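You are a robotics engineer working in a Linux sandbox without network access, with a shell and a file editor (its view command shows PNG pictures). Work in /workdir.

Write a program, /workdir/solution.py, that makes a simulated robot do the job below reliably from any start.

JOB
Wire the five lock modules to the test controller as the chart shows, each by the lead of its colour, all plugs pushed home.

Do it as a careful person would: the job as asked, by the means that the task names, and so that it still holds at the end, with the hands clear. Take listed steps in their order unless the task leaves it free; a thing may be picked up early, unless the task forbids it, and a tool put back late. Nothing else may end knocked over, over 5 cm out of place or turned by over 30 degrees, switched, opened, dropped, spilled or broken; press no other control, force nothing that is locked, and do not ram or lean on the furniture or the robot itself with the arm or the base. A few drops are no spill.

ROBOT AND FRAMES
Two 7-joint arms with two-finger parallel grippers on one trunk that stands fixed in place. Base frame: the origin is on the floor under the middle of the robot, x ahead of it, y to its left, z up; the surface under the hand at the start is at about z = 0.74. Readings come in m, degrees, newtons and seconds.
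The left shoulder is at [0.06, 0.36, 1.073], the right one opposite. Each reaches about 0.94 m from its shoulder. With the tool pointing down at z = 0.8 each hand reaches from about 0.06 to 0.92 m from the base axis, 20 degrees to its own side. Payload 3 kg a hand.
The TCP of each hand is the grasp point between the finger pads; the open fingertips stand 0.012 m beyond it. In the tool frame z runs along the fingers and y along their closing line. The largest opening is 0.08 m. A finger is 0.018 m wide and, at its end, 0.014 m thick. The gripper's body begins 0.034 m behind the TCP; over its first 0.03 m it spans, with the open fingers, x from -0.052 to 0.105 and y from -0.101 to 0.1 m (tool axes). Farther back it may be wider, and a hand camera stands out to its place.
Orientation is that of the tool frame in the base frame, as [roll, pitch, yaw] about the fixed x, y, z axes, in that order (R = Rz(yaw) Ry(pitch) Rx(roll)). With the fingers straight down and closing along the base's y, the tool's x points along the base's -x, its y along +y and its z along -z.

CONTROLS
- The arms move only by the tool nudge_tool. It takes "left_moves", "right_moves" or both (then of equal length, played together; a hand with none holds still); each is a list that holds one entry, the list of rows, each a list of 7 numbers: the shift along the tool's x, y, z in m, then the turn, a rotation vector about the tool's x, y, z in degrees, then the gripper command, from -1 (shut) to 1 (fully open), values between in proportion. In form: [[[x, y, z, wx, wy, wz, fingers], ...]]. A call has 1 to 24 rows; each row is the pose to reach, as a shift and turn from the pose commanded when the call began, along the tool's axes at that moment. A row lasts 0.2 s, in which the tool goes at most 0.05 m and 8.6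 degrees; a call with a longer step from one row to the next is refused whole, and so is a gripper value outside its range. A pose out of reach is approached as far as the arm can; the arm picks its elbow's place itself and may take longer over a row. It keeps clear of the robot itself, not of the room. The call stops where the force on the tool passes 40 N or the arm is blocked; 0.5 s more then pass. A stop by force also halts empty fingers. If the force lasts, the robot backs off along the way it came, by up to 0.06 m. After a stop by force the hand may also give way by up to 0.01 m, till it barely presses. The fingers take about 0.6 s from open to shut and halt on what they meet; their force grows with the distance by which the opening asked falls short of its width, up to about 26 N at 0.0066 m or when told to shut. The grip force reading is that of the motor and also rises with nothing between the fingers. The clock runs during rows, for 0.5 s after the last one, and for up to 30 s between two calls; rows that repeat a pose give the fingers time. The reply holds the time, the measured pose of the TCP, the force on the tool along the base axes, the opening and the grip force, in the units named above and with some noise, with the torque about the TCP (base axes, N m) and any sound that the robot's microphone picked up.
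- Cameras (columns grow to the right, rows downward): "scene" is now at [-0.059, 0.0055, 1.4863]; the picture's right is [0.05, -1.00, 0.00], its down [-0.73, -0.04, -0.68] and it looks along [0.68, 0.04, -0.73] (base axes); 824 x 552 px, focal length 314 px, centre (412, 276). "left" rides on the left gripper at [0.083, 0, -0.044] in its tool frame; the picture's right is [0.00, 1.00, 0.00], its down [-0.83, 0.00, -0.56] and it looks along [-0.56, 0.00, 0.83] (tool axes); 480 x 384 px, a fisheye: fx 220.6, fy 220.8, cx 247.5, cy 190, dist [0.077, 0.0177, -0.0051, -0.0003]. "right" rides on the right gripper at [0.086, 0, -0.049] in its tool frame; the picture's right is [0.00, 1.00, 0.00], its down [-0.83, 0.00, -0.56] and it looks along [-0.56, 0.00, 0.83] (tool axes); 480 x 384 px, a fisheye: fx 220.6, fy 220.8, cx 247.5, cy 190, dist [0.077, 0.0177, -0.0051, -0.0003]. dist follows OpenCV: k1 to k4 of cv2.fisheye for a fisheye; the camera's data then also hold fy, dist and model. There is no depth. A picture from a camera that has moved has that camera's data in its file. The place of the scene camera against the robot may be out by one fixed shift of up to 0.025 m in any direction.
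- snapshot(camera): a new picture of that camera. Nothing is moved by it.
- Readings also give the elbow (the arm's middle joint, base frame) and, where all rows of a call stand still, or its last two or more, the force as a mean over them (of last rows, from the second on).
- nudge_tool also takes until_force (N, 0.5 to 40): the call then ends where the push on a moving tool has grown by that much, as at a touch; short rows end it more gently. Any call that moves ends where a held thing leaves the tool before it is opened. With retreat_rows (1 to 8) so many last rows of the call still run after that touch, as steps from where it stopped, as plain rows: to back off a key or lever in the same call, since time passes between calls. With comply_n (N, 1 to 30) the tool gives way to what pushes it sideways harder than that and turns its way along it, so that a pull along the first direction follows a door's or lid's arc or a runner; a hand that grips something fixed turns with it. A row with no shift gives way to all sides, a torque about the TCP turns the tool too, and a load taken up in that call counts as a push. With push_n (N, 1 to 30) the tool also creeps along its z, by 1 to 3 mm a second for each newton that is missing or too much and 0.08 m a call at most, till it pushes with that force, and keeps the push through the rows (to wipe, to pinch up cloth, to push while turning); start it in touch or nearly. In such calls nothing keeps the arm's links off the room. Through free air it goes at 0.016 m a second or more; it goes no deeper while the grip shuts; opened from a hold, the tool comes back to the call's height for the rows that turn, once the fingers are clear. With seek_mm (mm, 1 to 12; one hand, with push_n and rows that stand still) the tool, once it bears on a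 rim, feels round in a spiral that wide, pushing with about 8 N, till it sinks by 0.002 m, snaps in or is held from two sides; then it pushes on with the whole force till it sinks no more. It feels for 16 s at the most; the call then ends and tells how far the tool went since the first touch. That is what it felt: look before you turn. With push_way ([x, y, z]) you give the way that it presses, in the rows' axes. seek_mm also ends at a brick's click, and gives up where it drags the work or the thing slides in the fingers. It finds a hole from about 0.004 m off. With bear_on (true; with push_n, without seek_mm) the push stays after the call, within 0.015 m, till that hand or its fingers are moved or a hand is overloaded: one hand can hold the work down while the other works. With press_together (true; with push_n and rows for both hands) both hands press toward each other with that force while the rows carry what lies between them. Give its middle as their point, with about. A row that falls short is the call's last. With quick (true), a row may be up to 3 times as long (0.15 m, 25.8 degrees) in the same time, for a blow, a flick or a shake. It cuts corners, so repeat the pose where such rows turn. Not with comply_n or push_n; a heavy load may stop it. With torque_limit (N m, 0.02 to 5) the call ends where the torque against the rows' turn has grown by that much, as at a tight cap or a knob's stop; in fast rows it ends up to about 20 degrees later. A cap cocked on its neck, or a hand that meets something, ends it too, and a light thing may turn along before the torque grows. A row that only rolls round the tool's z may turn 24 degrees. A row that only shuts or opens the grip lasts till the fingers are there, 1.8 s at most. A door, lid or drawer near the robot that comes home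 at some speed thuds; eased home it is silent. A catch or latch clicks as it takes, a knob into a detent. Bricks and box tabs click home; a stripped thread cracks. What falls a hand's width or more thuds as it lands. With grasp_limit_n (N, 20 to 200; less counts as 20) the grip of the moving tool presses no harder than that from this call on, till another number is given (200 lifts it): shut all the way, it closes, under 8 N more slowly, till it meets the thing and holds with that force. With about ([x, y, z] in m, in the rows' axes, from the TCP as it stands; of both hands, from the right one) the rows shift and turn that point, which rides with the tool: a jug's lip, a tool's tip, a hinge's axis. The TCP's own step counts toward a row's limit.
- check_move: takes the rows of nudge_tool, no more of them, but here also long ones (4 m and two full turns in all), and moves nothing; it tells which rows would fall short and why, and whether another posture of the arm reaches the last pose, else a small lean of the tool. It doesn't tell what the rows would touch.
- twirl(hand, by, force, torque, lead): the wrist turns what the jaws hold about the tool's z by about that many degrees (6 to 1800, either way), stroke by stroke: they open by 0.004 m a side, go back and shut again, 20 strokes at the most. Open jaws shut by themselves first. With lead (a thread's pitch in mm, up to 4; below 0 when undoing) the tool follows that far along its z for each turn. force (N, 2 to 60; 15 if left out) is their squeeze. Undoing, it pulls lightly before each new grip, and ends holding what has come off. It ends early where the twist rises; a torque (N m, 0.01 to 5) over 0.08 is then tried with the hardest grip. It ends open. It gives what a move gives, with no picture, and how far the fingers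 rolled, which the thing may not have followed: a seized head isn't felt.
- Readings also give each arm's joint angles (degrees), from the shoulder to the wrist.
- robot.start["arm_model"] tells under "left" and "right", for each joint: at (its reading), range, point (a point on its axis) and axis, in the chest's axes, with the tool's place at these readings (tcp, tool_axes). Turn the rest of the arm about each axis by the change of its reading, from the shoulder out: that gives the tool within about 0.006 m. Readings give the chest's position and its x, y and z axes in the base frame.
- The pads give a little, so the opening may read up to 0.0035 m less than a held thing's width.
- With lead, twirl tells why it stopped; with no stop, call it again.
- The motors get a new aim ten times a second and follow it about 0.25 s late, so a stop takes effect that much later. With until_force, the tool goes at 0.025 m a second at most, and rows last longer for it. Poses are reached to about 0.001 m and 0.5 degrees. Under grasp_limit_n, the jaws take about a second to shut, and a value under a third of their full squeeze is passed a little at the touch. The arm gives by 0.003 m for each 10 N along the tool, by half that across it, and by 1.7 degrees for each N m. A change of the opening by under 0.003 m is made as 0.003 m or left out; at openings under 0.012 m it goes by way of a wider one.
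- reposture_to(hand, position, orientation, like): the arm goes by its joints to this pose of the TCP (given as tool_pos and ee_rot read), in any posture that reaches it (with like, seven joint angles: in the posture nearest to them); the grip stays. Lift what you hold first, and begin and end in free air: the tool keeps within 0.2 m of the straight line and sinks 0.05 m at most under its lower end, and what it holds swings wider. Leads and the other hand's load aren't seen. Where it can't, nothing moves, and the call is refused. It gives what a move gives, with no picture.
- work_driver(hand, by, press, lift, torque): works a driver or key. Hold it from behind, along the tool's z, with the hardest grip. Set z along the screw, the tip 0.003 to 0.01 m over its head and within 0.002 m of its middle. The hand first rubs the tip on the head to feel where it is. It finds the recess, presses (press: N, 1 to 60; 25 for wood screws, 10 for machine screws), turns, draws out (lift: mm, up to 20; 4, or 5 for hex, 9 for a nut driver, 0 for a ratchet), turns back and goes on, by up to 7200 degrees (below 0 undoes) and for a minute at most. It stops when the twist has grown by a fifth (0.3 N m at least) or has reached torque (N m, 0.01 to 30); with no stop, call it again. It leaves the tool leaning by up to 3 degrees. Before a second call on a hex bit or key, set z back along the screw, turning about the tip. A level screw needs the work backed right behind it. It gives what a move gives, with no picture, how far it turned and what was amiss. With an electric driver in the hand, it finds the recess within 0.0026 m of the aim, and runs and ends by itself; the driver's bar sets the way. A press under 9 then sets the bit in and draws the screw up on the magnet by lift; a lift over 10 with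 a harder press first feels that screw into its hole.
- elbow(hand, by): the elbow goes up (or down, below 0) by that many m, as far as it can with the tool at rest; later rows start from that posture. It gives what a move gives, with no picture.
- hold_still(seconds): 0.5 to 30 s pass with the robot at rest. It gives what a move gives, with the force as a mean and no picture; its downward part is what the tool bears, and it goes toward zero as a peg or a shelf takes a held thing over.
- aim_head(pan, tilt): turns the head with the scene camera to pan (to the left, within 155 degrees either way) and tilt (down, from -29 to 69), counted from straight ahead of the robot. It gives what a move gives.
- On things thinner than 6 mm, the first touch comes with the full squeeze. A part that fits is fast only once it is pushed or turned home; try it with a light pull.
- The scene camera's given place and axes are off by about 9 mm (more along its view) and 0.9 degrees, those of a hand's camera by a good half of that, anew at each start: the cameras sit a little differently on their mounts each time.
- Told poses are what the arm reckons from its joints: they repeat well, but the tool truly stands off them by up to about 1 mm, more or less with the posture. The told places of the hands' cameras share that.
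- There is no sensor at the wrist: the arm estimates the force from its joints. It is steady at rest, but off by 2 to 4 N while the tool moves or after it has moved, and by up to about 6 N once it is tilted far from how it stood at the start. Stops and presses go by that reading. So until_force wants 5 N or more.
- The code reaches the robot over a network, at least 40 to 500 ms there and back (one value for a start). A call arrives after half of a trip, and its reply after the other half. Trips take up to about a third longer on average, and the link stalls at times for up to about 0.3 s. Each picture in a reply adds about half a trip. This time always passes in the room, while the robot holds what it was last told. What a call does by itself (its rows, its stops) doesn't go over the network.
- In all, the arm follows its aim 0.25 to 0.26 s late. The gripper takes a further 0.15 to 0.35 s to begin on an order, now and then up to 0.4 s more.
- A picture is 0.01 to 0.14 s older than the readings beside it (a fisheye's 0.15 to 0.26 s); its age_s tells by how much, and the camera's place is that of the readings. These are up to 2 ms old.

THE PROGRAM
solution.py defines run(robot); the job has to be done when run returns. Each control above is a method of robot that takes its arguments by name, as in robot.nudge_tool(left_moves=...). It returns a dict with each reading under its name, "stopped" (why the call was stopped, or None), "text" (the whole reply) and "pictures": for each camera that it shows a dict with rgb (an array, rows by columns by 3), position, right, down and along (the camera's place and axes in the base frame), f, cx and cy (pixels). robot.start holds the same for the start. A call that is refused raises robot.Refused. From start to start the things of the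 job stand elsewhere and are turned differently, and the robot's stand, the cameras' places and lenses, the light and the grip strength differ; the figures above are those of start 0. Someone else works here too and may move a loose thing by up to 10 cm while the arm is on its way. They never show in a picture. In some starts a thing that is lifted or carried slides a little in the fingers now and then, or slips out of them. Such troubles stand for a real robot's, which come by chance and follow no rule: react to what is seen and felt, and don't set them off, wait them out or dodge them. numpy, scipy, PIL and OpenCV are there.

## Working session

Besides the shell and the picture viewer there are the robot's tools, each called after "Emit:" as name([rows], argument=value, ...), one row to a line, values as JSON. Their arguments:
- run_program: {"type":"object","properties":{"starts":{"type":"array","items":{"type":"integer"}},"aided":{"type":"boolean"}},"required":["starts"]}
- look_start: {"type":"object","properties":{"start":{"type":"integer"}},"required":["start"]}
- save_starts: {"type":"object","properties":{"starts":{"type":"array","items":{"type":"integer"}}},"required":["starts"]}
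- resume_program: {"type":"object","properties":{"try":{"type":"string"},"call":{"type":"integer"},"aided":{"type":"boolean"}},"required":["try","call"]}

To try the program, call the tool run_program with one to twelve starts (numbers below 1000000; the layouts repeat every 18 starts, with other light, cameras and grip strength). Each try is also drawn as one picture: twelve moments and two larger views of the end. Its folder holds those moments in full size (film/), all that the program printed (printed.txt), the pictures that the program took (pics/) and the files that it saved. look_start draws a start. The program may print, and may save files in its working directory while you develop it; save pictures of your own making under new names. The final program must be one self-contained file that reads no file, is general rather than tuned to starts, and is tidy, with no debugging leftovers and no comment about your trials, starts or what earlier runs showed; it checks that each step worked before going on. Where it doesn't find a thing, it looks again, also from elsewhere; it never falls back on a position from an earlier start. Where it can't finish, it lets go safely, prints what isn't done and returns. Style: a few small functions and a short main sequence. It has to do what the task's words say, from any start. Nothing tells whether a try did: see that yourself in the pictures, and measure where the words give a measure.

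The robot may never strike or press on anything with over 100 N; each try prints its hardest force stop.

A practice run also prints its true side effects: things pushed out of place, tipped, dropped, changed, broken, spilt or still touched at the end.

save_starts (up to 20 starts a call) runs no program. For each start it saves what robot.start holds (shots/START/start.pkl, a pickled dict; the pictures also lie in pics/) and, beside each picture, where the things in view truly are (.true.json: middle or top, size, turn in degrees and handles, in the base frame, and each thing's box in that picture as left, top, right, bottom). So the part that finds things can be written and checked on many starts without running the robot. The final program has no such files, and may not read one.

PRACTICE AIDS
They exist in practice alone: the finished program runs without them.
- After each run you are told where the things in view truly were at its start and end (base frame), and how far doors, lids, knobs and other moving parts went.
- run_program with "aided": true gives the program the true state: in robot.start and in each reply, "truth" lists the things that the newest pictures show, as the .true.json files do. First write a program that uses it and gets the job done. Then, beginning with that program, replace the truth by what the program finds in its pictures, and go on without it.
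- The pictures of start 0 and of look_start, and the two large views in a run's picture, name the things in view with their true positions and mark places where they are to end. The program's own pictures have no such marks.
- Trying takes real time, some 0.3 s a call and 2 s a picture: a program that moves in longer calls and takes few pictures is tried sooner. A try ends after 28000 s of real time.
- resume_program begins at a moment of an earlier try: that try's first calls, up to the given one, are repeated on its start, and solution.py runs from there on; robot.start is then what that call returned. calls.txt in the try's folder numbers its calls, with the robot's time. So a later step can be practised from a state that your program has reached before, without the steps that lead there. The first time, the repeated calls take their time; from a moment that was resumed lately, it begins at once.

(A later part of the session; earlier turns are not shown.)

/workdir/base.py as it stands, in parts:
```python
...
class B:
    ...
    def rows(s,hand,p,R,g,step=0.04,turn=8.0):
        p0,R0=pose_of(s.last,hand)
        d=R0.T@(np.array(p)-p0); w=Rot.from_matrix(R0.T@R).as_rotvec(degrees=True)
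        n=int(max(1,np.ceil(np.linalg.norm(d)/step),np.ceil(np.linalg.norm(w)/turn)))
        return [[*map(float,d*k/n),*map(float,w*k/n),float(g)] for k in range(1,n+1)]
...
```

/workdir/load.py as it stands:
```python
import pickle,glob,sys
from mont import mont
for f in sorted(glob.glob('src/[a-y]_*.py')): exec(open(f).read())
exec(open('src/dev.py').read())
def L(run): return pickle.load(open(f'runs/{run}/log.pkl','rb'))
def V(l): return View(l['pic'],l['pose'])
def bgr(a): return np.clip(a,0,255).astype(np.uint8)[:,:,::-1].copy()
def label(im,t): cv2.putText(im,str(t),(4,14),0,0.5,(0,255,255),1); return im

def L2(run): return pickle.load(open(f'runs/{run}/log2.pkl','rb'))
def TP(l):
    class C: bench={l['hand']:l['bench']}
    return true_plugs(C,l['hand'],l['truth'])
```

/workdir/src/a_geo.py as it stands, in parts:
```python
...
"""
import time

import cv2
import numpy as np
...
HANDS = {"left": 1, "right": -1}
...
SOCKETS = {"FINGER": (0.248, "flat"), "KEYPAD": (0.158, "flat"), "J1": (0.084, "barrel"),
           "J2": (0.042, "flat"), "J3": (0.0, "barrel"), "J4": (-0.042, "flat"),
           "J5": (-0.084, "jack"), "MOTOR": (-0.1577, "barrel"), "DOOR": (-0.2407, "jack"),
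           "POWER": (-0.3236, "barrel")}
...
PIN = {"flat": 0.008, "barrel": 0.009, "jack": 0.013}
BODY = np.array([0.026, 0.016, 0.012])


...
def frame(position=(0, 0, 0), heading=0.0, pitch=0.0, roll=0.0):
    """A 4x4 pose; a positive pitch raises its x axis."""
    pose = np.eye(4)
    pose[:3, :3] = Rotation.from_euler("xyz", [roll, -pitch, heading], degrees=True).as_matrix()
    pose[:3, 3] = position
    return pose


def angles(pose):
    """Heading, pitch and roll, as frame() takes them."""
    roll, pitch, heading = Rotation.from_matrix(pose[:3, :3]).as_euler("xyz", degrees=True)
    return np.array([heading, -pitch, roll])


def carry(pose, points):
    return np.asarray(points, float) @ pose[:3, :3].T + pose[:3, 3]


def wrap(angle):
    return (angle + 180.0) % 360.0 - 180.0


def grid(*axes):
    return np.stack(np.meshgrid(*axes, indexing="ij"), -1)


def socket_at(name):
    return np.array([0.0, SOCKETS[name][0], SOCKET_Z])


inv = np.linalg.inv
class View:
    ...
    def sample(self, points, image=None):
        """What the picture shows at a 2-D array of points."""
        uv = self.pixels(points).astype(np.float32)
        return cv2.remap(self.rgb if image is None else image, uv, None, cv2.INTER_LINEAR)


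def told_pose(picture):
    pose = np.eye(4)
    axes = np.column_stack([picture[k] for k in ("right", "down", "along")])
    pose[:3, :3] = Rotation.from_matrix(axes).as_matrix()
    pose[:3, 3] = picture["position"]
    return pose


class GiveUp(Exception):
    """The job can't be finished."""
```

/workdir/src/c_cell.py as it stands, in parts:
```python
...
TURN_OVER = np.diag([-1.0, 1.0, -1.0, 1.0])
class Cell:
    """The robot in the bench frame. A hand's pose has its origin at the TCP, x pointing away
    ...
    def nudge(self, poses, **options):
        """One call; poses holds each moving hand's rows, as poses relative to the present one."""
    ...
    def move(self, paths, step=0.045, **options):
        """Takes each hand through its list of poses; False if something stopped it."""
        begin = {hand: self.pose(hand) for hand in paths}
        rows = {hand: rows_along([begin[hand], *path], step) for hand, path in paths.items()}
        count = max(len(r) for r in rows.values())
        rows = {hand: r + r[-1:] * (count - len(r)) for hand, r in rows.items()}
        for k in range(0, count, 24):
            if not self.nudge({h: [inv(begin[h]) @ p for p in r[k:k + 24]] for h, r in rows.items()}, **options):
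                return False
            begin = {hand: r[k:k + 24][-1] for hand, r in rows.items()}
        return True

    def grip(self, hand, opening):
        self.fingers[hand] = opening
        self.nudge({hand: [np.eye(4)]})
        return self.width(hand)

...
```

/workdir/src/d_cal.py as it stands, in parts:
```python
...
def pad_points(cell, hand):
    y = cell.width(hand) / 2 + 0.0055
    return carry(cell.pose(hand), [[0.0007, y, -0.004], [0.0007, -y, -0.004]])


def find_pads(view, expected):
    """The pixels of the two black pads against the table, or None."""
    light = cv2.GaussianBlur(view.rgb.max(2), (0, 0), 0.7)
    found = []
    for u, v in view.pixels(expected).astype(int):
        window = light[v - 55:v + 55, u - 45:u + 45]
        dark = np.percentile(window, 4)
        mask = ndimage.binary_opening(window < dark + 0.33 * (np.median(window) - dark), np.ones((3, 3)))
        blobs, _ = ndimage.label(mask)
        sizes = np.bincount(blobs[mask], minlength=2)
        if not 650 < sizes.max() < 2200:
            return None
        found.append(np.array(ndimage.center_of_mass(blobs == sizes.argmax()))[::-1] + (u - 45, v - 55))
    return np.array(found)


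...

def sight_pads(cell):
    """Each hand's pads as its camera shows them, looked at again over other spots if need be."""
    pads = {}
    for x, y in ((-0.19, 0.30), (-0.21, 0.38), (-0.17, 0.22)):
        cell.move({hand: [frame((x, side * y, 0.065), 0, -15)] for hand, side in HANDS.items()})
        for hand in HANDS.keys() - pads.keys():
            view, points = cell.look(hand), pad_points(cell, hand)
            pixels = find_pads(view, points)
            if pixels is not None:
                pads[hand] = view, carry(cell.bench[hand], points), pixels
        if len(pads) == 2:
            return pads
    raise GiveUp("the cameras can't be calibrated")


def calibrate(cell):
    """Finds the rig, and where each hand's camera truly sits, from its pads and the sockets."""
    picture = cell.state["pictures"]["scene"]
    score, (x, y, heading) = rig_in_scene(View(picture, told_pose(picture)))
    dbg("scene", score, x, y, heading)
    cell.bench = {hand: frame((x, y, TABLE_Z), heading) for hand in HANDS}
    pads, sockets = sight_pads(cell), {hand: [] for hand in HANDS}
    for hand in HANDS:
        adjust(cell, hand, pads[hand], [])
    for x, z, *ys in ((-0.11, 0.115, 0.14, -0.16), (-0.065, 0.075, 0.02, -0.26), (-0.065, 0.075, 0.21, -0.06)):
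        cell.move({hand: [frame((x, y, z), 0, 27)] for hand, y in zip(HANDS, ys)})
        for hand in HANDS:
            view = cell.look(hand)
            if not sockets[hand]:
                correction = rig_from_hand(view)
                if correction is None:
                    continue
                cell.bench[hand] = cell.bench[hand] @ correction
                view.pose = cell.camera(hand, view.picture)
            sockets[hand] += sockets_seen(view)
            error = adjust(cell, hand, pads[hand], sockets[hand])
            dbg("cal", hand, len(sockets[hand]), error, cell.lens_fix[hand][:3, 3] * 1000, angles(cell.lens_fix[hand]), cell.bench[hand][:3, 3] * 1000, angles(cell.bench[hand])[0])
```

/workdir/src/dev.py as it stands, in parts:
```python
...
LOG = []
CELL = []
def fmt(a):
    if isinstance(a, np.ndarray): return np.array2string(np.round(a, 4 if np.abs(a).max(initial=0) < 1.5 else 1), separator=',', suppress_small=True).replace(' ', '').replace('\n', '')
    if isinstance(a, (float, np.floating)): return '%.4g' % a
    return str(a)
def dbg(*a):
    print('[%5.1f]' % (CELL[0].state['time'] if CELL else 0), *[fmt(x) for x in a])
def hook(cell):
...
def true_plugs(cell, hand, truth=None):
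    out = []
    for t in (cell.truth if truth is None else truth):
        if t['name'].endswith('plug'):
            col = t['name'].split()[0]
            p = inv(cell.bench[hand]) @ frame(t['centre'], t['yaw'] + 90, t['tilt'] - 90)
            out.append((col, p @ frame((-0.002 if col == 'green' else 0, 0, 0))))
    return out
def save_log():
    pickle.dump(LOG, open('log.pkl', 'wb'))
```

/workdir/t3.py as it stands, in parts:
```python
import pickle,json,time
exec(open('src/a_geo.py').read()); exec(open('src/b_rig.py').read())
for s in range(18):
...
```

```bash
cd /workdir && python3 - <<'E'
s=open('src/a_geo.py').read()
s=s.replace('''import time

import cv2''','''import functools
import time
from collections import Counter, namedtuple

import cv2''')
s=s.replace('''BODY = np.array([0.026, 0.016, 0.012])
''','''BODY = np.array([0.027, 0.016, 0.012])

# The chart: each lead's two sockets, the left one first.
WIRING = {"white": ("FINGER", "J2"), "red": ("J1", "MOTOR"), "blue": ("KEYPAD", "J4"),
          "green": ("J5", "DOOR"), "yellow": ("J3", "POWER")}
''')
s=s.replace('''def socket_at(name):''','''def raised(pose, height):
    return frame((0, 0, height)) @ pose


def socket_at(name):''')
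s=s.replace('''        return cv2.remap(self.rgb if image is None else image, uv, None, cv2.INTER_LINEAR)
''','''        return cv2.remap(self.rgb if image is None else image, uv, None, cv2.INTER_LINEAR)

    @functools.cached_property
    def colours(self):
        """How strongly each pixel shows each lead's colour; a plug's top reaches about 1."""
        table = self.sample(flat(np.arange(-0.25, -0.03, 0.005), self.pose[1, 3] + np.arange(-0.15, 0.15, 0.005), 0))
        rgb = self.rgb / np.median(table[table.max(2) > 20], 0)
        grey = rgb.mean(2)
        plain = np.where((np.ptp(rgb, axis=2) < 0.25 * grey) & (grey > 0.6), grey, 1.0)
        r, g, b = np.moveaxis(rgb, 2, 0) * 128 / cv2.medianBlur(np.minimum(plain * 128, 255).astype(np.uint8), 81)
        maps = {"red": (r - np.maximum(g, b)) / 0.8, "green": (g - np.maximum(r, b)) / 0.4,
                "blue": (b - np.maximum(r, g)) / 0.5, "yellow": (np.minimum(r, g) - b) / 0.7}
        maps = {colour: np.clip(m, 0, 1.3) for colour, m in maps.items()}
        white = np.clip((np.minimum(r, np.minimum(g, b)) - 1) / 0.35, -0.6, 1)
        return {**maps, "white": np.where(sum(maps.values()) > 0.25, np.float32(-0.15), white)}
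''')
s=s.replace('''def raised(''','''def flat(xs, ys, z):
    return grid(xs, ys, [z])[:, :, 0]


def raised(''')
open('src/a_geo.py','w').write(s)

s=open('src/c_cell.py').read()
s=s.replace('''rows = {hand: r + r[-1:] * (count - len(r)) for hand, r in rows.items()}''','''rows = {hand: [r[k * len(r) // count] for k in range(count)] for hand, r in rows.items()}''')
s=s.replace('''    def grip(self, hand, opening):''','''    def shift(self, hand, way):
        """A straight move from where the hand was last sent."""
        here = self.pose(hand)
        return self.move({hand: [frame(way) @ here]})

    def grip(self, hand, opening):''')
open('src/c_cell.py','w').write(s)

s=open('src/d_cal.py').read()
s=s.replace('''def find_pads(view, expected):
    """The pixels of the two black pads against the table, or None."""
    light = cv2.GaussianBlur(view.rgb.max(2), (0, 0), 0.7)
    found = []
    for u, v in view.pixels(expected).astype(int):''','''def find_pads(views, expected):
    """The pixels of the two pads, which alone are black in all the views, or None."""
    light = cv2.GaussianBlur(np.max([view.rgb.max(2) for view in views], 0), (0, 0), 0.7)
    found = []
    for u, v in views[-1].pixels(expected).astype(int):''')
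i=s.index('def sight_pads'); j=s.index('def calibrate')
s=s[:i]+'''def sight_pads(cell):
    """Each hand's pads as its camera shows them over several spots of the table."""
    views, pads = {hand: [] for hand in HANDS}, {}
    for x, y in ((-0.22, 0.22), (-0.17, 0.30), (-0.20, 0.38), (-0.15, 0.42)):
        cell.move({hand: [frame((x, side * y, 0.075), 0, -15)] for hand, side in HANDS.items()})
        for hand in HANDS:
            views[hand].append(cell.look(hand))
            points = pad_points(cell, hand)
            pixels = find_pads(views[hand], points)
            if len(views[hand]) > 1 and pixels is not None:
                pads[hand] = views[hand][-1], carry(cell.bench[hand], points), pixels
        if len(pads) == 2:
            return pads
    raise GiveUp("the cameras can't be calibrated")


'''+s[j:]
open('src/d_cal.py','w').write(s)
E
cat > src/e_see.py <<'E'


# ---------------------------------------------------------------- seeing the plugs

Plug = namedtuple("Plug", "colour pose view score socket", defaults=[None])
TOP_Z = 0.0105


@functools.cache
def top_kernel(res, heading):
    """A filter that answers to a plug's top face: strong inside, and weaker just outside."""
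    span = np.arange(-round(0.021 / res), round(0.021 / res) + 1) * res
    local = np.abs(carry(frame(heading=-heading), flat(span, span, 0))[..., :2]) - BODY[:2] / 2

    def within(x, y):
        return np.clip(((x, y) - local) / res + 0.5, 0, 1).prod(2)

    body, w = within(0, 0), 0.003
    parts = [(0.5, body), (0.5, body - within(-w, 0)), (0.5, body - within(0, -w)),
             (-0.5, within(w, 0) - body), (-0.5, within(0, w) - body)]
    return sum(weight * part / part.sum() for weight, part in parts).astype(np.float32)


def cable_behind(view, colour, pose):
    """How plainly a cable of that colour leaves the plug's rear."""
    strip = carry(pose, flat(-np.arange(0.016, 0.046, 0.001), np.arange(-0.015, 0.0151, 0.001), -0.001))
    seen = view.sample(strip, view.colours[colour])
    return (seen[:, 5:-5] - np.maximum(seen[:, :-10], seen[:, 10:])).max(1).mean()


def find_plugs(view, colour, xs, ys, res):
    """The plugs of a colour that lie on the table within those bounds, the plainest first."""
    points = flat(np.arange(*xs, res), np.arange(*ys, res), TOP_Z)
    on_table = (points[..., 0] < -0.006) | (points[..., 1] > 0.295) | (points[..., 1] < -0.371)
    seen = view.sample(points, view.colours[colour]) * on_table
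    scores = np.array([cv2.filter2D(seen, -1, top_kernel(res, heading), borderType=cv2.BORDER_CONSTANT)
                       for heading in range(0, 180, 10)])
    best, found = scores.max(0), []
    while best.max() > (0.7 if colour == "white" else 0.55):
        i, j = np.unravel_index(best.argmax(), best.shape)
        k = scores[:, i, j].argmax()
        before, peak, after = scores[[k - 1, k, (k + 1) % 18], i, j]
        heading = 10 * k + 5 * (before - after) / (before - 2 * peak + after - 1e-9)
        pose = max((frame((*points[i, j, :2], BODY[2] / 2), heading + turn) for turn in (0, 180)),
                   key=lambda pose: cable_behind(view, colour, pose))
        found.append(Plug(colour, pose, view, peak))
        best[np.linalg.norm(points - points[i, j], axis=2) < 0.02] = 0
    return found


def apart(a, b):
    return np.linalg.norm(a[:2, 3] - b[:2, 3])


def survey(cell, done, attempt):
    """The loose plugs, each with the socket that it is to go in; attempt varies the viewpoint."""
    x, y, z = ((-0.10, 0.20, 0.21), (-0.13, 0.30, 0.18), (-0.10, 0.14, 0.17))[attempt % 3]
    cell.fingers = dict.fromkeys(HANDS, SIDE_OPENING)
    if not cell.move({hand: [frame((x, side * y - 0.02, z), 0, -15)] for hand, side in HANDS.items()}):
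        return []
    views, plugs = [cell.look(hand) for hand in HANDS], []
    for colour, sockets in WIRING.items():
        sockets = [name for name in sockets if name not in done]
        seen = [plug for view, ys in zip(views, ((-0.06, 0.55), (-0.57, 0.02))) if sockets
                for plug in find_plugs(view, colour, (-0.31, 0.04), ys, 0.0015)]
        seen.sort(key=lambda plug: -plug.score)
        seen = [a for k, a in enumerate(seen) if all(apart(a.pose, b.pose) > 0.015 for b in seen[:k])]
        seen = sorted(seen[:len(sockets)], key=lambda plug: -plug.pose[1, 3])
        if len(seen) == 1 and seen[0].pose[1, 3] < -0.04:
            sockets = sockets[-1:]
        plugs += [plug._replace(socket=name) for plug, name in zip(seen, sockets)]
    dbg_survey(cell, plugs, done)
    return plugs


def clutter(plug, points):
    """Whether another lead shows at each of these points."""
    others = [m > 0.35 for colour, m in plug.view.colours.items() if colour != plug.colour]
    return plug.view.sample(points, np.any(others, 0).astype(np.float32))
E
cat > src/f_plan.py <<'E'


# ---------------------------------------------------------------- planning

# A side grip holds a plug as it goes into a socket. Its fingers may come down off the plug, at
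# entry, and slide to it, brushing other cables aside. An end grip only serves to lay it elsewhere.
Grip = namedtuple("Grip", "cost hand pose entry opening kind plugs_in")
SIDE_TILT, SIDE_OPENING = 12, 0.024
END_TILT, END_OPENING = 22, 0.036


def grip_pose(plug_pose, turn, tilt, gap, shift=0.0):
    """The hand over a lying plug, with that gap between its fingertips and the table."""
    x, y, _ = carry(plug_pose, (shift, 0, 0))
    tips = frame((x, y, gap + 0.009 * np.sin(np.radians(tilt))), angles(plug_pose)[0] + turn, tilt)
    return tips @ frame((0, 0, 0.012))


def reaches(cell, hand, pose):
    wrist = carry(cell.bench[hand] @ pose, (0, 0, 0.207))[:2] - (0.06, 0.36 * HANDS[hand])
    twist = HANDS[hand] * (angles(pose)[0] - np.degrees(np.arctan2(wrist[1], wrist[0])))
    return np.linalg.norm(wrist) < 0.775 and -170 < twist < 130 and abs(angles(pose)[0]) < 165


@functools.cache
def hand_outline(opening):
    fingers = [(x, side * (opening / 2 + y), z) for x in (-0.009, 0.009) for side in (-1, 1)
               for y, z in ((0, -0.012), (0.014, -0.012), (0.014, 0.004), (0.022, 0.012), (0.035, 0.022))]
    parts = [flat([-0.021, 0.021], np.linspace(-0.102, 0.102, 21), 0.034), flat([0.055], [-0.018, 0.018], 0.043),
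             flat([-0.115, -0.072], [-0.02, 0.02], 0.04), np.array(fingers)]
    return np.vstack([part.reshape(-1, 3) for part in parts])


def is_clear(pose, opening, done, margin=0.004):
    """Whether the hand would be clear of the rig and of the plugs that are in it."""
    x, y, z = carry(pose, hand_outline(opening)).T
    x, at_rig = x + margin, (y > -0.366 - margin) & (y < 0.29 + margin)
    height = np.select([x > 0.08, at_rig & (x > 0.044), at_rig & (x > 0.025), at_rig & (x > 0)], [1, 0.18, 0.095, 0.072])
    for name in done:
        height = np.maximum(height, 0.044 * ((x > -0.037) & (np.abs(y - SOCKETS[name][0]) < 0.008 + margin)))
    return bool((z > height).all())


def serves(cell, hand, socket):
    return reaches(cell, hand, frame(socket_at(socket) + (-0.012, 0, 0.01), 0, SIDE_TILT))


def on_plugs(points, plugs):
    """Whether any of the points lies over one of the plugs."""
    return any((np.abs(carry(inv(plug.pose), points)[..., :2]) < BODY[:2] / 2 + 0.001).all(-1).any() for plug in plugs)


def under_hand(pose, opening):
    """Points on the table between the fingers and under them."""
    level = frame((*carry(pose, (0, 0, -0.012))[:2], 0.008), angles(pose)[0])
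    along, out = np.arange(-0.010, 0.0101, 0.002), opening / 2 + np.arange(0, 0.0141, 0.002)
    between = np.arange(-opening / 2 + 0.003, opening / 2 - 0.002, 0.002)
    return carry(level, flat(along, between, 0)), carry(level, flat(along, np.r_[-out, out], 0))


def grips(cell, plug, plugs, done, tried):
    """The ways to take a plug, the cheapest first."""
    others, found = [other for other in plugs if other.socket != plug.socket], []
    ways = [(0, entry) for entry in (0, 0.012, -0.012, 0.024, -0.024, 0.036)] + [(90, 0), (-90, 0), (180, 0)]
    for turn, entry in ways:
        tilt, opening, gap = (END_TILT, END_OPENING, 0.006) if abs(turn) == 90 else (SIDE_TILT, SIDE_OPENING, 0.003)
        _, under = under_hand(grip_pose(plug.pose, turn, tilt, gap), opening)
        beside = clutter(plug, under).mean()
        gap = max(gap, 0.005 * (beside > 0.02))
        pose, start = (grip_pose(plug.pose, turn, tilt, gap, shift - 0.001 * (turn == 0)) for shift in (0, entry))
        if not all(is_clear(p, opening, done) for p in (pose, start)):
            continue
        between, landing = under_hand(start, opening)
        cost = (12 * min(clutter(plug, between).mean(), 0.12) + 1.5 * clutter(plug, landing).mean() + 8 * abs(entry)
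                + 3 * on_plugs(landing, others) + 0.8 * on_plugs(under, others) + 0.7 * tried[plug.socket, turn, entry])
        for hand, side in HANDS.items():
            plugs_in = turn == 0 and serves(cell, hand, plug.socket)
            if reaches(cell, hand, pose) and reaches(cell, hand, start):
                across = 0.1 * (side * (plug.pose[1, 3] + SOCKETS[plug.socket][0] + 0.04) < 0)
                found.append(Grip(cost + across + (not plugs_in), hand, pose, start, opening, (turn, entry), plugs_in))
    return sorted(found, key=lambda grip: grip.cost)


def other_end(plug, plugs):
    """Where the other end of a plug's lead is."""
    name, = set(WIRING[plug.colour]) - {plug.socket}
    return next((other.pose for other in plugs if other.socket == name), frame(socket_at(name) - (0.06, 0, 0)))


def in_lane(position, socket):
    return position[0] > -0.17 and abs(position[1] - SOCKETS[socket][0]) < 0.045


def choose(cell, plugs, done, tried):
    """The plug to take next and its grip: an easy one, whose cable will cover no loose plug."""
    options = []
    for plug in plugs:
        covers = sum(in_lane(other.pose[:3, 3], plug.socket) for other in plugs if other is not plug)
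        drag = max(apart(frame(socket_at(plug.socket)), other_end(plug, plugs)) - 0.42, 0)
        options += [(grip.cost + 1.2 * covers + 10 * drag + abs(plug.pose[1, 3] + 0.04), plug, grip)
                    for grip in grips(cell, plug, plugs, done, tried)[:1]]
    dbg_options(options)
    return min(options, key=lambda option: option[0])[1:] if options else (None, None)


def free_spot(cell, hand, plug, held, plugs, done):
    """A pose of the hand that lays the plug where a side grip can take it to its socket."""
    others = [other for other in plugs if other.socket != plug.socket]
    takers = [taker for taker in HANDS if serves(cell, taker, plug.socket)]
    heading, spots = np.clip(angles(plug.pose)[0], -90, 90), []
    for x, y, _ in flat(np.arange(-0.24, -0.12, 0.01), plug.pose[1, 3] + np.arange(-0.3, 0.3, 0.015), 0).reshape(-1, 3):
        spot = frame((x, y, BODY[2] / 2), heading)
        next_grip = grip_pose(spot, 0, SIDE_TILT, 0.003)
        if abs(y) > 0.46 or not (reaches(cell, hand, spot @ inv(held)) and is_clear(next_grip, SIDE_OPENING, done, 0.025)):
            continue
        bed, room = (carry(spot, flat(np.arange(-a, a, 0.002), np.arange(-b, b, 0.002), -0.002))
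                     for a, b in ((0.022, 0.012), (0.035, 0.034)))
        cost = (8 * clutter(plug, bed).mean() + 3 * clutter(plug, room).mean() + 3 * on_plugs(room, others)
                + 3 * apart(spot, plug.pose) + 30 * max(apart(spot, other_end(plug, plugs)) - 0.44, 0)
                + 5 * (not any(reaches(cell, taker, frame((0, 0.03 * HANDS[hand], 0)) @ next_grip) for taker in takers)))
        spots.append((cost, spot))
    return min(spots, key=lambda spot: spot[0], default=(0, plug.pose))[1] @ inv(held)
E
cat > src/g_do.py <<'E'


# ---------------------------------------------------------------- handling

CARRY_Z = 0.07


def at_height(pose, z):
    return raised(pose, z - pose[2, 3])


def look_closely(cell, hand, plug, heading):
    """The plug as seen from just above it, or None; the other hand makes way."""
    x, y = plug.pose[:2, 3]
    idle, = HANDS.keys() - {hand}
    aside = frame((-0.2, HANDS[idle] * max(0.3, HANDS[idle] * y + 0.45, HANDS[idle] * SOCKETS[plug.socket][0] + 0.45), 0.22))
    if not cell.move({hand: [frame((min(x, -0.03), y, 0.10), heading, 4)], idle: [aside]}):
        return None
    seen = find_plugs(cell.look(hand), plug.colour, (x - 0.045, x + 0.045), (y - 0.045, y + 0.045), 0.0005)
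    seen = [new for new in seen if apart(new.pose, plug.pose) < 0.025]
    dbg_close(cell, hand, plug, seen)
    return seen[0]._replace(socket=plug.socket) if seen else None


def take(cell, plug, grip):
    """Grips and lifts the plug; gives its pose in the hand, or None."""
    hand = grip.hand
    cell.fingers[hand] = grip.opening
    if not cell.move({hand: [raised(grip.entry, 0.05), raised(grip.entry, 0.016)]}, step=0.03):
        return None
    cell.move({hand: [grip.entry, grip.pose]}, step=0.003, until_force=10)
    dbg("down", (cell.pose(hand)[:3, 3] - grip.pose[:3, 3]) * 1000)
    if apart(cell.pose(hand), grip.pose) > 0.005 or cell.pose(hand)[2, 3] > grip.pose[2, 3] + 0.004:
        return None
    wanted = BODY[0] if grip.opening == END_OPENING else BODY[1] - 0.001
    width = cell.grip(hand, 0.0)
    dbg("width", width)
    if abs(width - wanted) > 0.0017:
        return None
    here = cell.pose(hand)
    level = frame(here[:3, 3], angles(here)[0])
    centre = carry(level, carry(inv(level), plug.pose[:3, 3]) * (1, 0, 1))
    held = inv(here) @ frame(centre, angles(here)[0] - grip.kind[0])
    return held if cell.move({hand: [at_height(here, 0.045)]}, step=0.015) and holds(cell, hand) else None


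def holds(cell, hand):
    return cell.width(hand) > 0.009


def lay(cell, hand, pose):
    here = cell.pose(hand)
    if cell.move({hand: [at_height(here, CARRY_Z), at_height(pose, CARRY_Z), raised(pose, 0.015)]}, step=0.03):
        cell.move({hand: [raised(pose, 0.002)]}, step=0.003, until_force=8)


def let_go(cell, hand):
    """Opens the fingers a little and draws the hand up and away from the rig."""
    if cell.fingers[hand] == 0:
        cell.grip(hand, max(cell.width(hand) + 0.009, SIDE_OPENING))
    here = cell.pose(hand)
    clear = frame((min(here[0, 3] - 0.005, -0.06), here[1, 3], max(here[2, 3], 0.11)), *angles(here))
    cell.move({hand: [frame((-0.004, 0, 0.025)) @ here, clear]})


def plug_in(cell, hand, plug, held):
    """Carries the plug to its socket and pushes it home; whether it snapped in."""
    def before(gap):
        return frame(socket_at(plug.socket) - (BODY[0] / 2 + gap, 0, 0)) @ inv(held)

    path = [at_height(cell.pose(hand), CARRY_Z), at_height(before(0.05), CARRY_Z)]
    for attempt in range(3):
        if not (cell.move({hand: [*path, raised(before(0.032), -0.003)]}, step=0.03) and holds(cell, hand)):
            return False
        path = []
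        view = cell.look(hand)
        dbg_held(cell, hand, plug, held, view)
        pin = PIN[SOCKETS[plug.socket][1]]
        if not cell.move({hand: [before(pin + 0.005)]}, step=0.008):
            return False
        forward = (cell.pose(hand) @ TURN_OVER)[0, :3]
        cell.sounds = ""
        cell.nudge({hand: [np.eye(4)] * 2}, push_n=30, push_way=forward.tolist(), seek_mm=4)
        short = -BODY[0] / 2 - (cell.pose(hand) @ held)[0, 3]
        dbg("pushed", plug.socket, "short", short * 1000, cell.sounds, cell.width(hand))
        if "snap" in cell.sounds:
            return True
        cell.shift(hand, (-0.02, 0, 0))
    return False


def move_plug(cell, plug, grip, plugs, done, tried):
    """Takes a plug to its socket or, failing that, to a better place on the table."""
    hand = grip.hand
    seen = look_closely(cell, hand, plug, angles(grip.pose)[0])
    options = [g for g in grips(cell, seen, plugs, done, tried) if g.hand == hand] if seen else []
    grip = options[0] if options else grip
    tried[(plug.socket, *grip.kind)] += 1
    dbg("grip", plug.socket, hand, grip.kind, grip.cost, grip.plugs_in)
    held = take(cell, seen, grip) if options else None
    if held is not None:
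        if grip.plugs_in and plug_in(cell, hand, plug, held):
            done.add(plug.socket)
        elif holds(cell, hand):
            spot = free_spot(cell, hand, plug._replace(pose=seen.pose), held, plugs, done)
            dbg("lay", (spot @ held)[:3, 3], angles(spot @ held)[0])
            lay(cell, hand, spot)
    let_go(cell, hand)


def wire(cell, done):
    tried, misses = Counter(), 0
    for _ in range(MAX_STEPS):
        if len(done) == len(SOCKETS):
            return
        plugs = survey(cell, done, misses)
        plug, grip = choose(cell, plugs, done, tried)
        if plug is None:
            misses += 1
            if misses > 3:
                raise GiveUp("no plug can be taken")
        else:
            move_plug(cell, plug, grip, plugs, done, tried)
E
cat > src/z_run.py <<'E'


MAX_STEPS = 22


def run(robot):
    cell, done = Cell(robot), set()
    hook(cell)
    try:
        calibrate(cell)
        wire(cell, done)
        survey(cell, done, 0)
    except GiveUp as reason:
        print("Stopped:", reason)
    finally:
        dbg("DONE", len(done), sorted(SOCKETS.keys() - done))
        save_log()
E
cat >> src/dev.py <<'E'
def nearest_true(cell, hand, colour, pose, truth=None):
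    P = [p for c, p in true_plugs(cell, hand, truth) if c == colour]
    return min(P, key=lambda p: apart(p, pose)) if P else None
def perr(pose, true):
    if true is None: return '?'
    d = inv(frame(true[:3, 3], angles(true)[0])) @ pose
    return '(%.1f %.1f %.1f h%.0f p%.0f)' % (*(d[:3, 3] * 1000), angles(d)[0], angles(true)[1])
def dbg_survey(cell, plugs, done):
    out = []
    for p in plugs:
        l = LOG[p.view.k]; t = nearest_true(cell, l['hand'], p.colour, p.pose, l['truth'])
        bad = t is not None and (apart(t, p.pose) > 0.006 or abs(wrap(angles(t)[0] - angles(p.pose)[0])) > 20)
        out.append('%s:%.0f,%.0f,%.0f/%.1f%s' % (p.socket, *(p.pose[:2, 3] * 1000), angles(p.pose)[0], p.score, '!BAD' + perr(p.pose, t) if bad else ''))
    dbg('survey #%d' % (len(LOG) - 2), 'MISSING' if len(plugs) + len(done) < 10 else '', *out)
def dbg_options(options):
    dbg('  opts', *['%s:%.1f%s' % (p.socket, c, '' if g.plugs_in else 'r') for c, p, g in sorted(options, key=lambda o: o[0])])
def dbg_close(cell, hand, plug, seen):
    dbg('close #%d' % (len(LOG) - 1), plug.socket, *(['%.2f' % seen[0].score, perr(seen[0].pose, nearest_true(cell, hand, plug.colour, seen[0].pose))] if seen else ['NOT SEEN']))
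def dbg_held(cell, hand, plug, held, view):
    LOG[-1].update(held=held, colour=plug.colour, socket=plug.socket)
    p = cell.pose(hand) @ held
    dbg('held #%d' % (len(LOG) - 1), perr(p, nearest_true(cell, hand, plug.colour, p)))
E
python3 - <<'E'
s=open('/workdir/src/dev.py').read()
s=s.replace("""def dbg(*a):
    print('[%5.1f]' % (CELL[0].state['time'] if CELL else 0), *[fmt(x) for x in a])""","""LINES = []
def dbg(*a):
    line = ' '.join(['[%5.1f]' % (CELL[0].state['time'] if CELL else 0), *[fmt(x) for x in a]])
    LINES.append(line)
    if not CELL or a[0] == 'DONE': print(line)""")
s=s.replace("pickle.dump(LOG, open('log.pkl', 'wb'))","pickle.dump(LOG, open('log.pkl', 'wb')); open('log.txt', 'w').write('\\n'.join(LINES) + '\\n')")
open('/workdir/src/dev.py','w').write(s)
E
cat > build.sh <<'E'
cd /workdir && cat src/[a-y]_*.py src/dev.py src/z_run.py > solution.py && python3 -m pyflakes solution.py 2>/dev/null; python3 -c "import ast;ast.parse(open('solution.py').read())"
E
sh build.sh
cat > t7.py <<'E'
exec(open('load.py').read())
for r in ('008_start4','008_start5','008_start14','008_start16'):
    g=L2(r); print(r)
    class C(Cell):
        def __init__(s): s.bench={l['hand']:l['bench'] for l in g}; s.k=8
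        def move(s,*a,**k): return True
        def look(s,h):
            v=V(g[s.k]); v.k=s.k; s.k+=1; return v
    c=C(); LOG[:]=g[:10]; t0=time.time()
    plugs=survey(c,set(),0); t1=time.time()
    plug,grip=choose(c,plugs,set(),Counter()); t2=time.time()
    for p in plugs:
        G=grips(c,p,plugs,set(),Counter())
        print('   ',p.socket,[(x.hand[0],x.kind,round(float(x.cost),2)) for x in G[:2]],end=' ')
        if G and not G[0].plugs_in:
            t3=time.time(); held=inv(G[0].pose)@p.pose
            print('->',fmt((free_spot(c,G[0].hand,p,held,plugs,set())@held)[:2,3]),round(time.time()-t3,1),end='')
        print()
    print(t1-t0,t2-t1)
E
python3 t7.py
```

```text
008_start4
[  0.0] survey #8  FINGER:-145,161,92/1.2 J2:-127,-362,-89/1.2 J1:-209,158,93/0.9 MOTOR:-185,-366,-87/0.9 KEYPAD:-40,185,91/0.7 J4:-43,-338,-92/0.8 J5:-172,378,90/0.9 DOOR:-181,-146,-91/0.8 J3:-74,228,88/0.8 POWER:-91,-296,-92/0.8
[  0.0]   opts J2:0.3 MOTOR:0.3 J5:0.4 J1:0.9 J3:1.3r J4:1.3r DOOR:2.6 KEYPAD:3.3r FINGER:3.4 POWER:5.0r
    FINGER [('l', (0, 0), 0.0), ('l', (0, 0.012), 0.1)] 
    J2 [('r', (0, 0), 0.0), ('r', (0, 0.012), 0.1)] 
    J1 [('l', (0, 0), 0.05), ('l', (0, 0.012), 0.1)] 
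    MOTOR [('r', (0, 0), 0.0), ('r', (0, 0.012), 0.1)] 
    KEYPAD [('l', (-90, 0), 1.14), ('r', (-90, 0), 1.24)] -> [-0.24,0.0495] 0.8
    J4 [('r', (90, 0), 1.0), ('l', (90, 0), 1.1)] -> [-0.14,-0.2325] 0.6
    J5 [('l', (0, 0), 0.0), ('l', (0, 0.012), 0.1)] 
    DOOR [('l', (0, 0), 0.26), ('l', (0, 0.012), 0.38)] 
    J3 [('l', (-90, 0), 1.0), ('r', (-90, 0), 1.1)] -> [-0.13,0.108] 0.8
    POWER [('r', (90, 0), 1.0), ('l', (90, 0), 1.1)] -> [-0.15,-0.2055] 0.7
1.1636788845062256 0.16820478439331055
008_start5
[  0.0] survey #8  FINGER:-119,111,97/1.1 J2:-74,-407,-84/1.0 J1:-217,144,99/0.9 MOTOR:-208,-371,-91/0.9 KEYPAD:-38,200,91/0.8 J4:-40,-321,-90/0.8 J5:-188,240,85/0.8 DOOR:-230,-273,-90/1.0 J3:-77,227,82/0.7 POWER:-176,-285,-101/0.9
[  0.0]   opts J5:0.3 MOTOR:0.3 J3:1.3r DOOR:1.3 J4:1.3r J2:1.4r KEYPAD:1.8r J1:2.5 POWER:2.9 FINGER:3.8
    FINGER [('l', (0, 0), 0.07), ('l', (0, 0.012), 0.1)] 
    J2 [('r', (90, 0), 1.0), ('r', (180, 0), 1.0)] -> [-0.13,-0.3165] 0.5
    J1 [('r', (0, 0), 0.28), ('r', (0, 0.012), 0.35)] 
    MOTOR [('r', (0, 0), 0.0), ('r', (0, 0.012), 0.1)] 
    KEYPAD [('l', (-90, 0), 1.0), ('r', (-90, 0), 1.1)] -> [-0.15,0.0495] 0.7
    J4 [('r', (90, 0), 1.0)] -> [-0.13,-0.231] 0.6
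    J5 [('l', (0, 0), 0.0), ('l', (0, 0.012), 0.1)] 
    DOOR [('r', (0, 0), 0.07), ('r', (0, -0.012), 0.11)] 
    J3 [('l', (-90, 0), 1.0), ('r', (-90, 0), 1.1)] -> [-0.17,0.1515] 0.7
    POWER [('r', (0, 0), 0.08), ('r', (0, -0.012), 0.14)] 
1.1500725746154785 0.17734885215759277
008_start14
[  0.0] survey #8  FINGER:-130,123,99/1.1 J2:-98,-392,-90/1.4 J1:-143,101,106/0.8 MOTOR:-194,-402,-90/1.0 KEYPAD:-76,167,92/0.9 J4:-62,-354,-88/0.9 J5:-220,291,96/0.9 DOOR:-166,-224,-89/0.9 J3:-122,284,91/1.1 POWER:-139,-236,-102/1.0
[  0.0]   opts J3:0.3 J5:0.3 MOTOR:0.4 J4:1.3r J2:1.4r J1:3.6r KEYPAD:3.7r DOOR:4.0r POWER:4.4r FINGER:4.8
    FINGER [('r', (0, 0.012), 1.19), ('r', (0, 0.024), 1.31)] 
    J2 [('r', (90, 0), 1.0), ('r', (180, 0), 1.0)] -> [-0.13,-0.3165] 0.5
    J1 [('l', (90, 0), 1.19), ('l', (-90, 0), 1.19)] -> [-0.1435,0.1005] 0.1
    MOTOR [('r', (0, 0), 0.0), ('r', (0, 0.012), 0.1)] 
    KEYPAD [('l', (-90, 0), 1.31), ('r', (-90, 0), 1.41)] -> [-0.17,0.0465] 0.8
    J4 [('r', (90, 0), 1.0)] -> [-0.22,-0.249] 0.6
    J5 [('l', (0, 0), 0.0), ('l', (0, 0.012), 0.1)] 
    DOOR [('r', (90, 0), 1.04), ('l', (90, 0), 1.14)] -> [-0.22,-0.1485] 0.7
    J3 [('l', (0, 0), 0.0), ('l', (0, 0.012), 0.1)] 
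    POWER [('r', (90, 0), 1.03), ('r', (0, 0.024), 1.08)] -> [-0.22,-0.1455] 0.7
1.1167106628417969 0.17255759239196777
008_start16
[  0.0] survey #8  FINGER:-38,107,92/1.1 J2:-13,-416,-85/0.9 J1:-211,167,94/0.8 MOTOR:-178,-356,-86/0.8 KEYPAD:-118,191,94/0.7 J4:-89,-329,-87/0.7 J5:-157,356,90/0.9 DOOR:-157,-165,-90/0.8 J3:-73,302,88/0.9 POWER:-53,-218,-79/0.8
[  0.0]   opts J5:0.4 KEYPAD:1.0 J4:1.3r J3:1.3r J2:1.4r MOTOR:1.5 J1:1.9 DOOR:3.3 FINGER:3.6r POWER:4.5r
    FINGER [('l', (-90, 0), 1.0), ('r', (-90, 0), 1.1)] -> [-0.13,0.0015] 0.8
    J2 [('r', (90, 0), 1.0)] -> [-0.14,-0.2955] 0.5
    J1 [('l', (0, 0), 0.0), ('l', (0, -0.012), 0.1)] 
    MOTOR [('r', (0, 0), 0.0), ('r', (0, 0.012), 0.1)] 
    KEYPAD [('l', (0, 0), 0.0), ('l', (0, -0.012), 0.1)] 
    J4 [('r', (90, 0), 1.0)] -> [-0.13,-0.2385] 0.6
    J5 [('l', (0, 0), 0.0), ('l', (0, 0.012), 0.1)] 
    DOOR [('r', (0, 0), 0.0), ('r', (0, 0.012), 0.1)] 
    J3 [('l', (-90, 0), 1.0)] -> [-0.24,0.0765] 0.6
    POWER [('r', (90, 0), 1.02), ('l', (90, 0), 1.12)] -> [-0.24,-0.0975] 0.7
1.1302356719970703 0.15530014038085938
```

```bash
cd /workdir && python3 - <<'E'
s=open('src/f_plan.py').read()
s=s.replace('''def other_end(plug, plugs):
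    """Where the other end of a plug's lead is."""
    name, = set(WIRING[plug.colour]) - {plug.socket}
    return next((other.pose for other in plugs if other.socket == name), frame(socket_at(name) - (0.06, 0, 0)))
''','''def overstretch(plug, pose, plugs):
    """By how much the lead would fall short with this plug at that pose."""
    name, = set(WIRING[plug.colour]) - {plug.socket}
    loose = [other.pose for other in plugs if other.socket == name]
    if loose:
        return max(apart(pose, loose[0]) - 0.53, 0)
    return max(apart(pose, frame(socket_at(name) - (0.06, 0, 0))) - 0.41, 0)
''')
s=s.replace('''        drag = max(apart(frame(socket_at(plug.socket)), other_end(plug, plugs)) - 0.42, 0)
''','''        drag = overstretch(plug, frame(socket_at(plug.socket)) @ frame((-0.1, 0, 0)), plugs)
''')
s=s.replace("grip.cost + 1.2 * covers + 10 * drag","grip.cost + 1.2 * covers + 10 * drag + 0.5 * (drag > 0)")
s=s.replace("30 * max(apart(spot, other_end(plug, plugs)) - 0.44, 0)","30 * overstretch(plug, spot, plugs)")
s=s.replace("-170 < twist < 130","-170 < twist < 140")
open('src/f_plan.py','w').write(s)
E
sh build.sh
```

```text
(no output)
```

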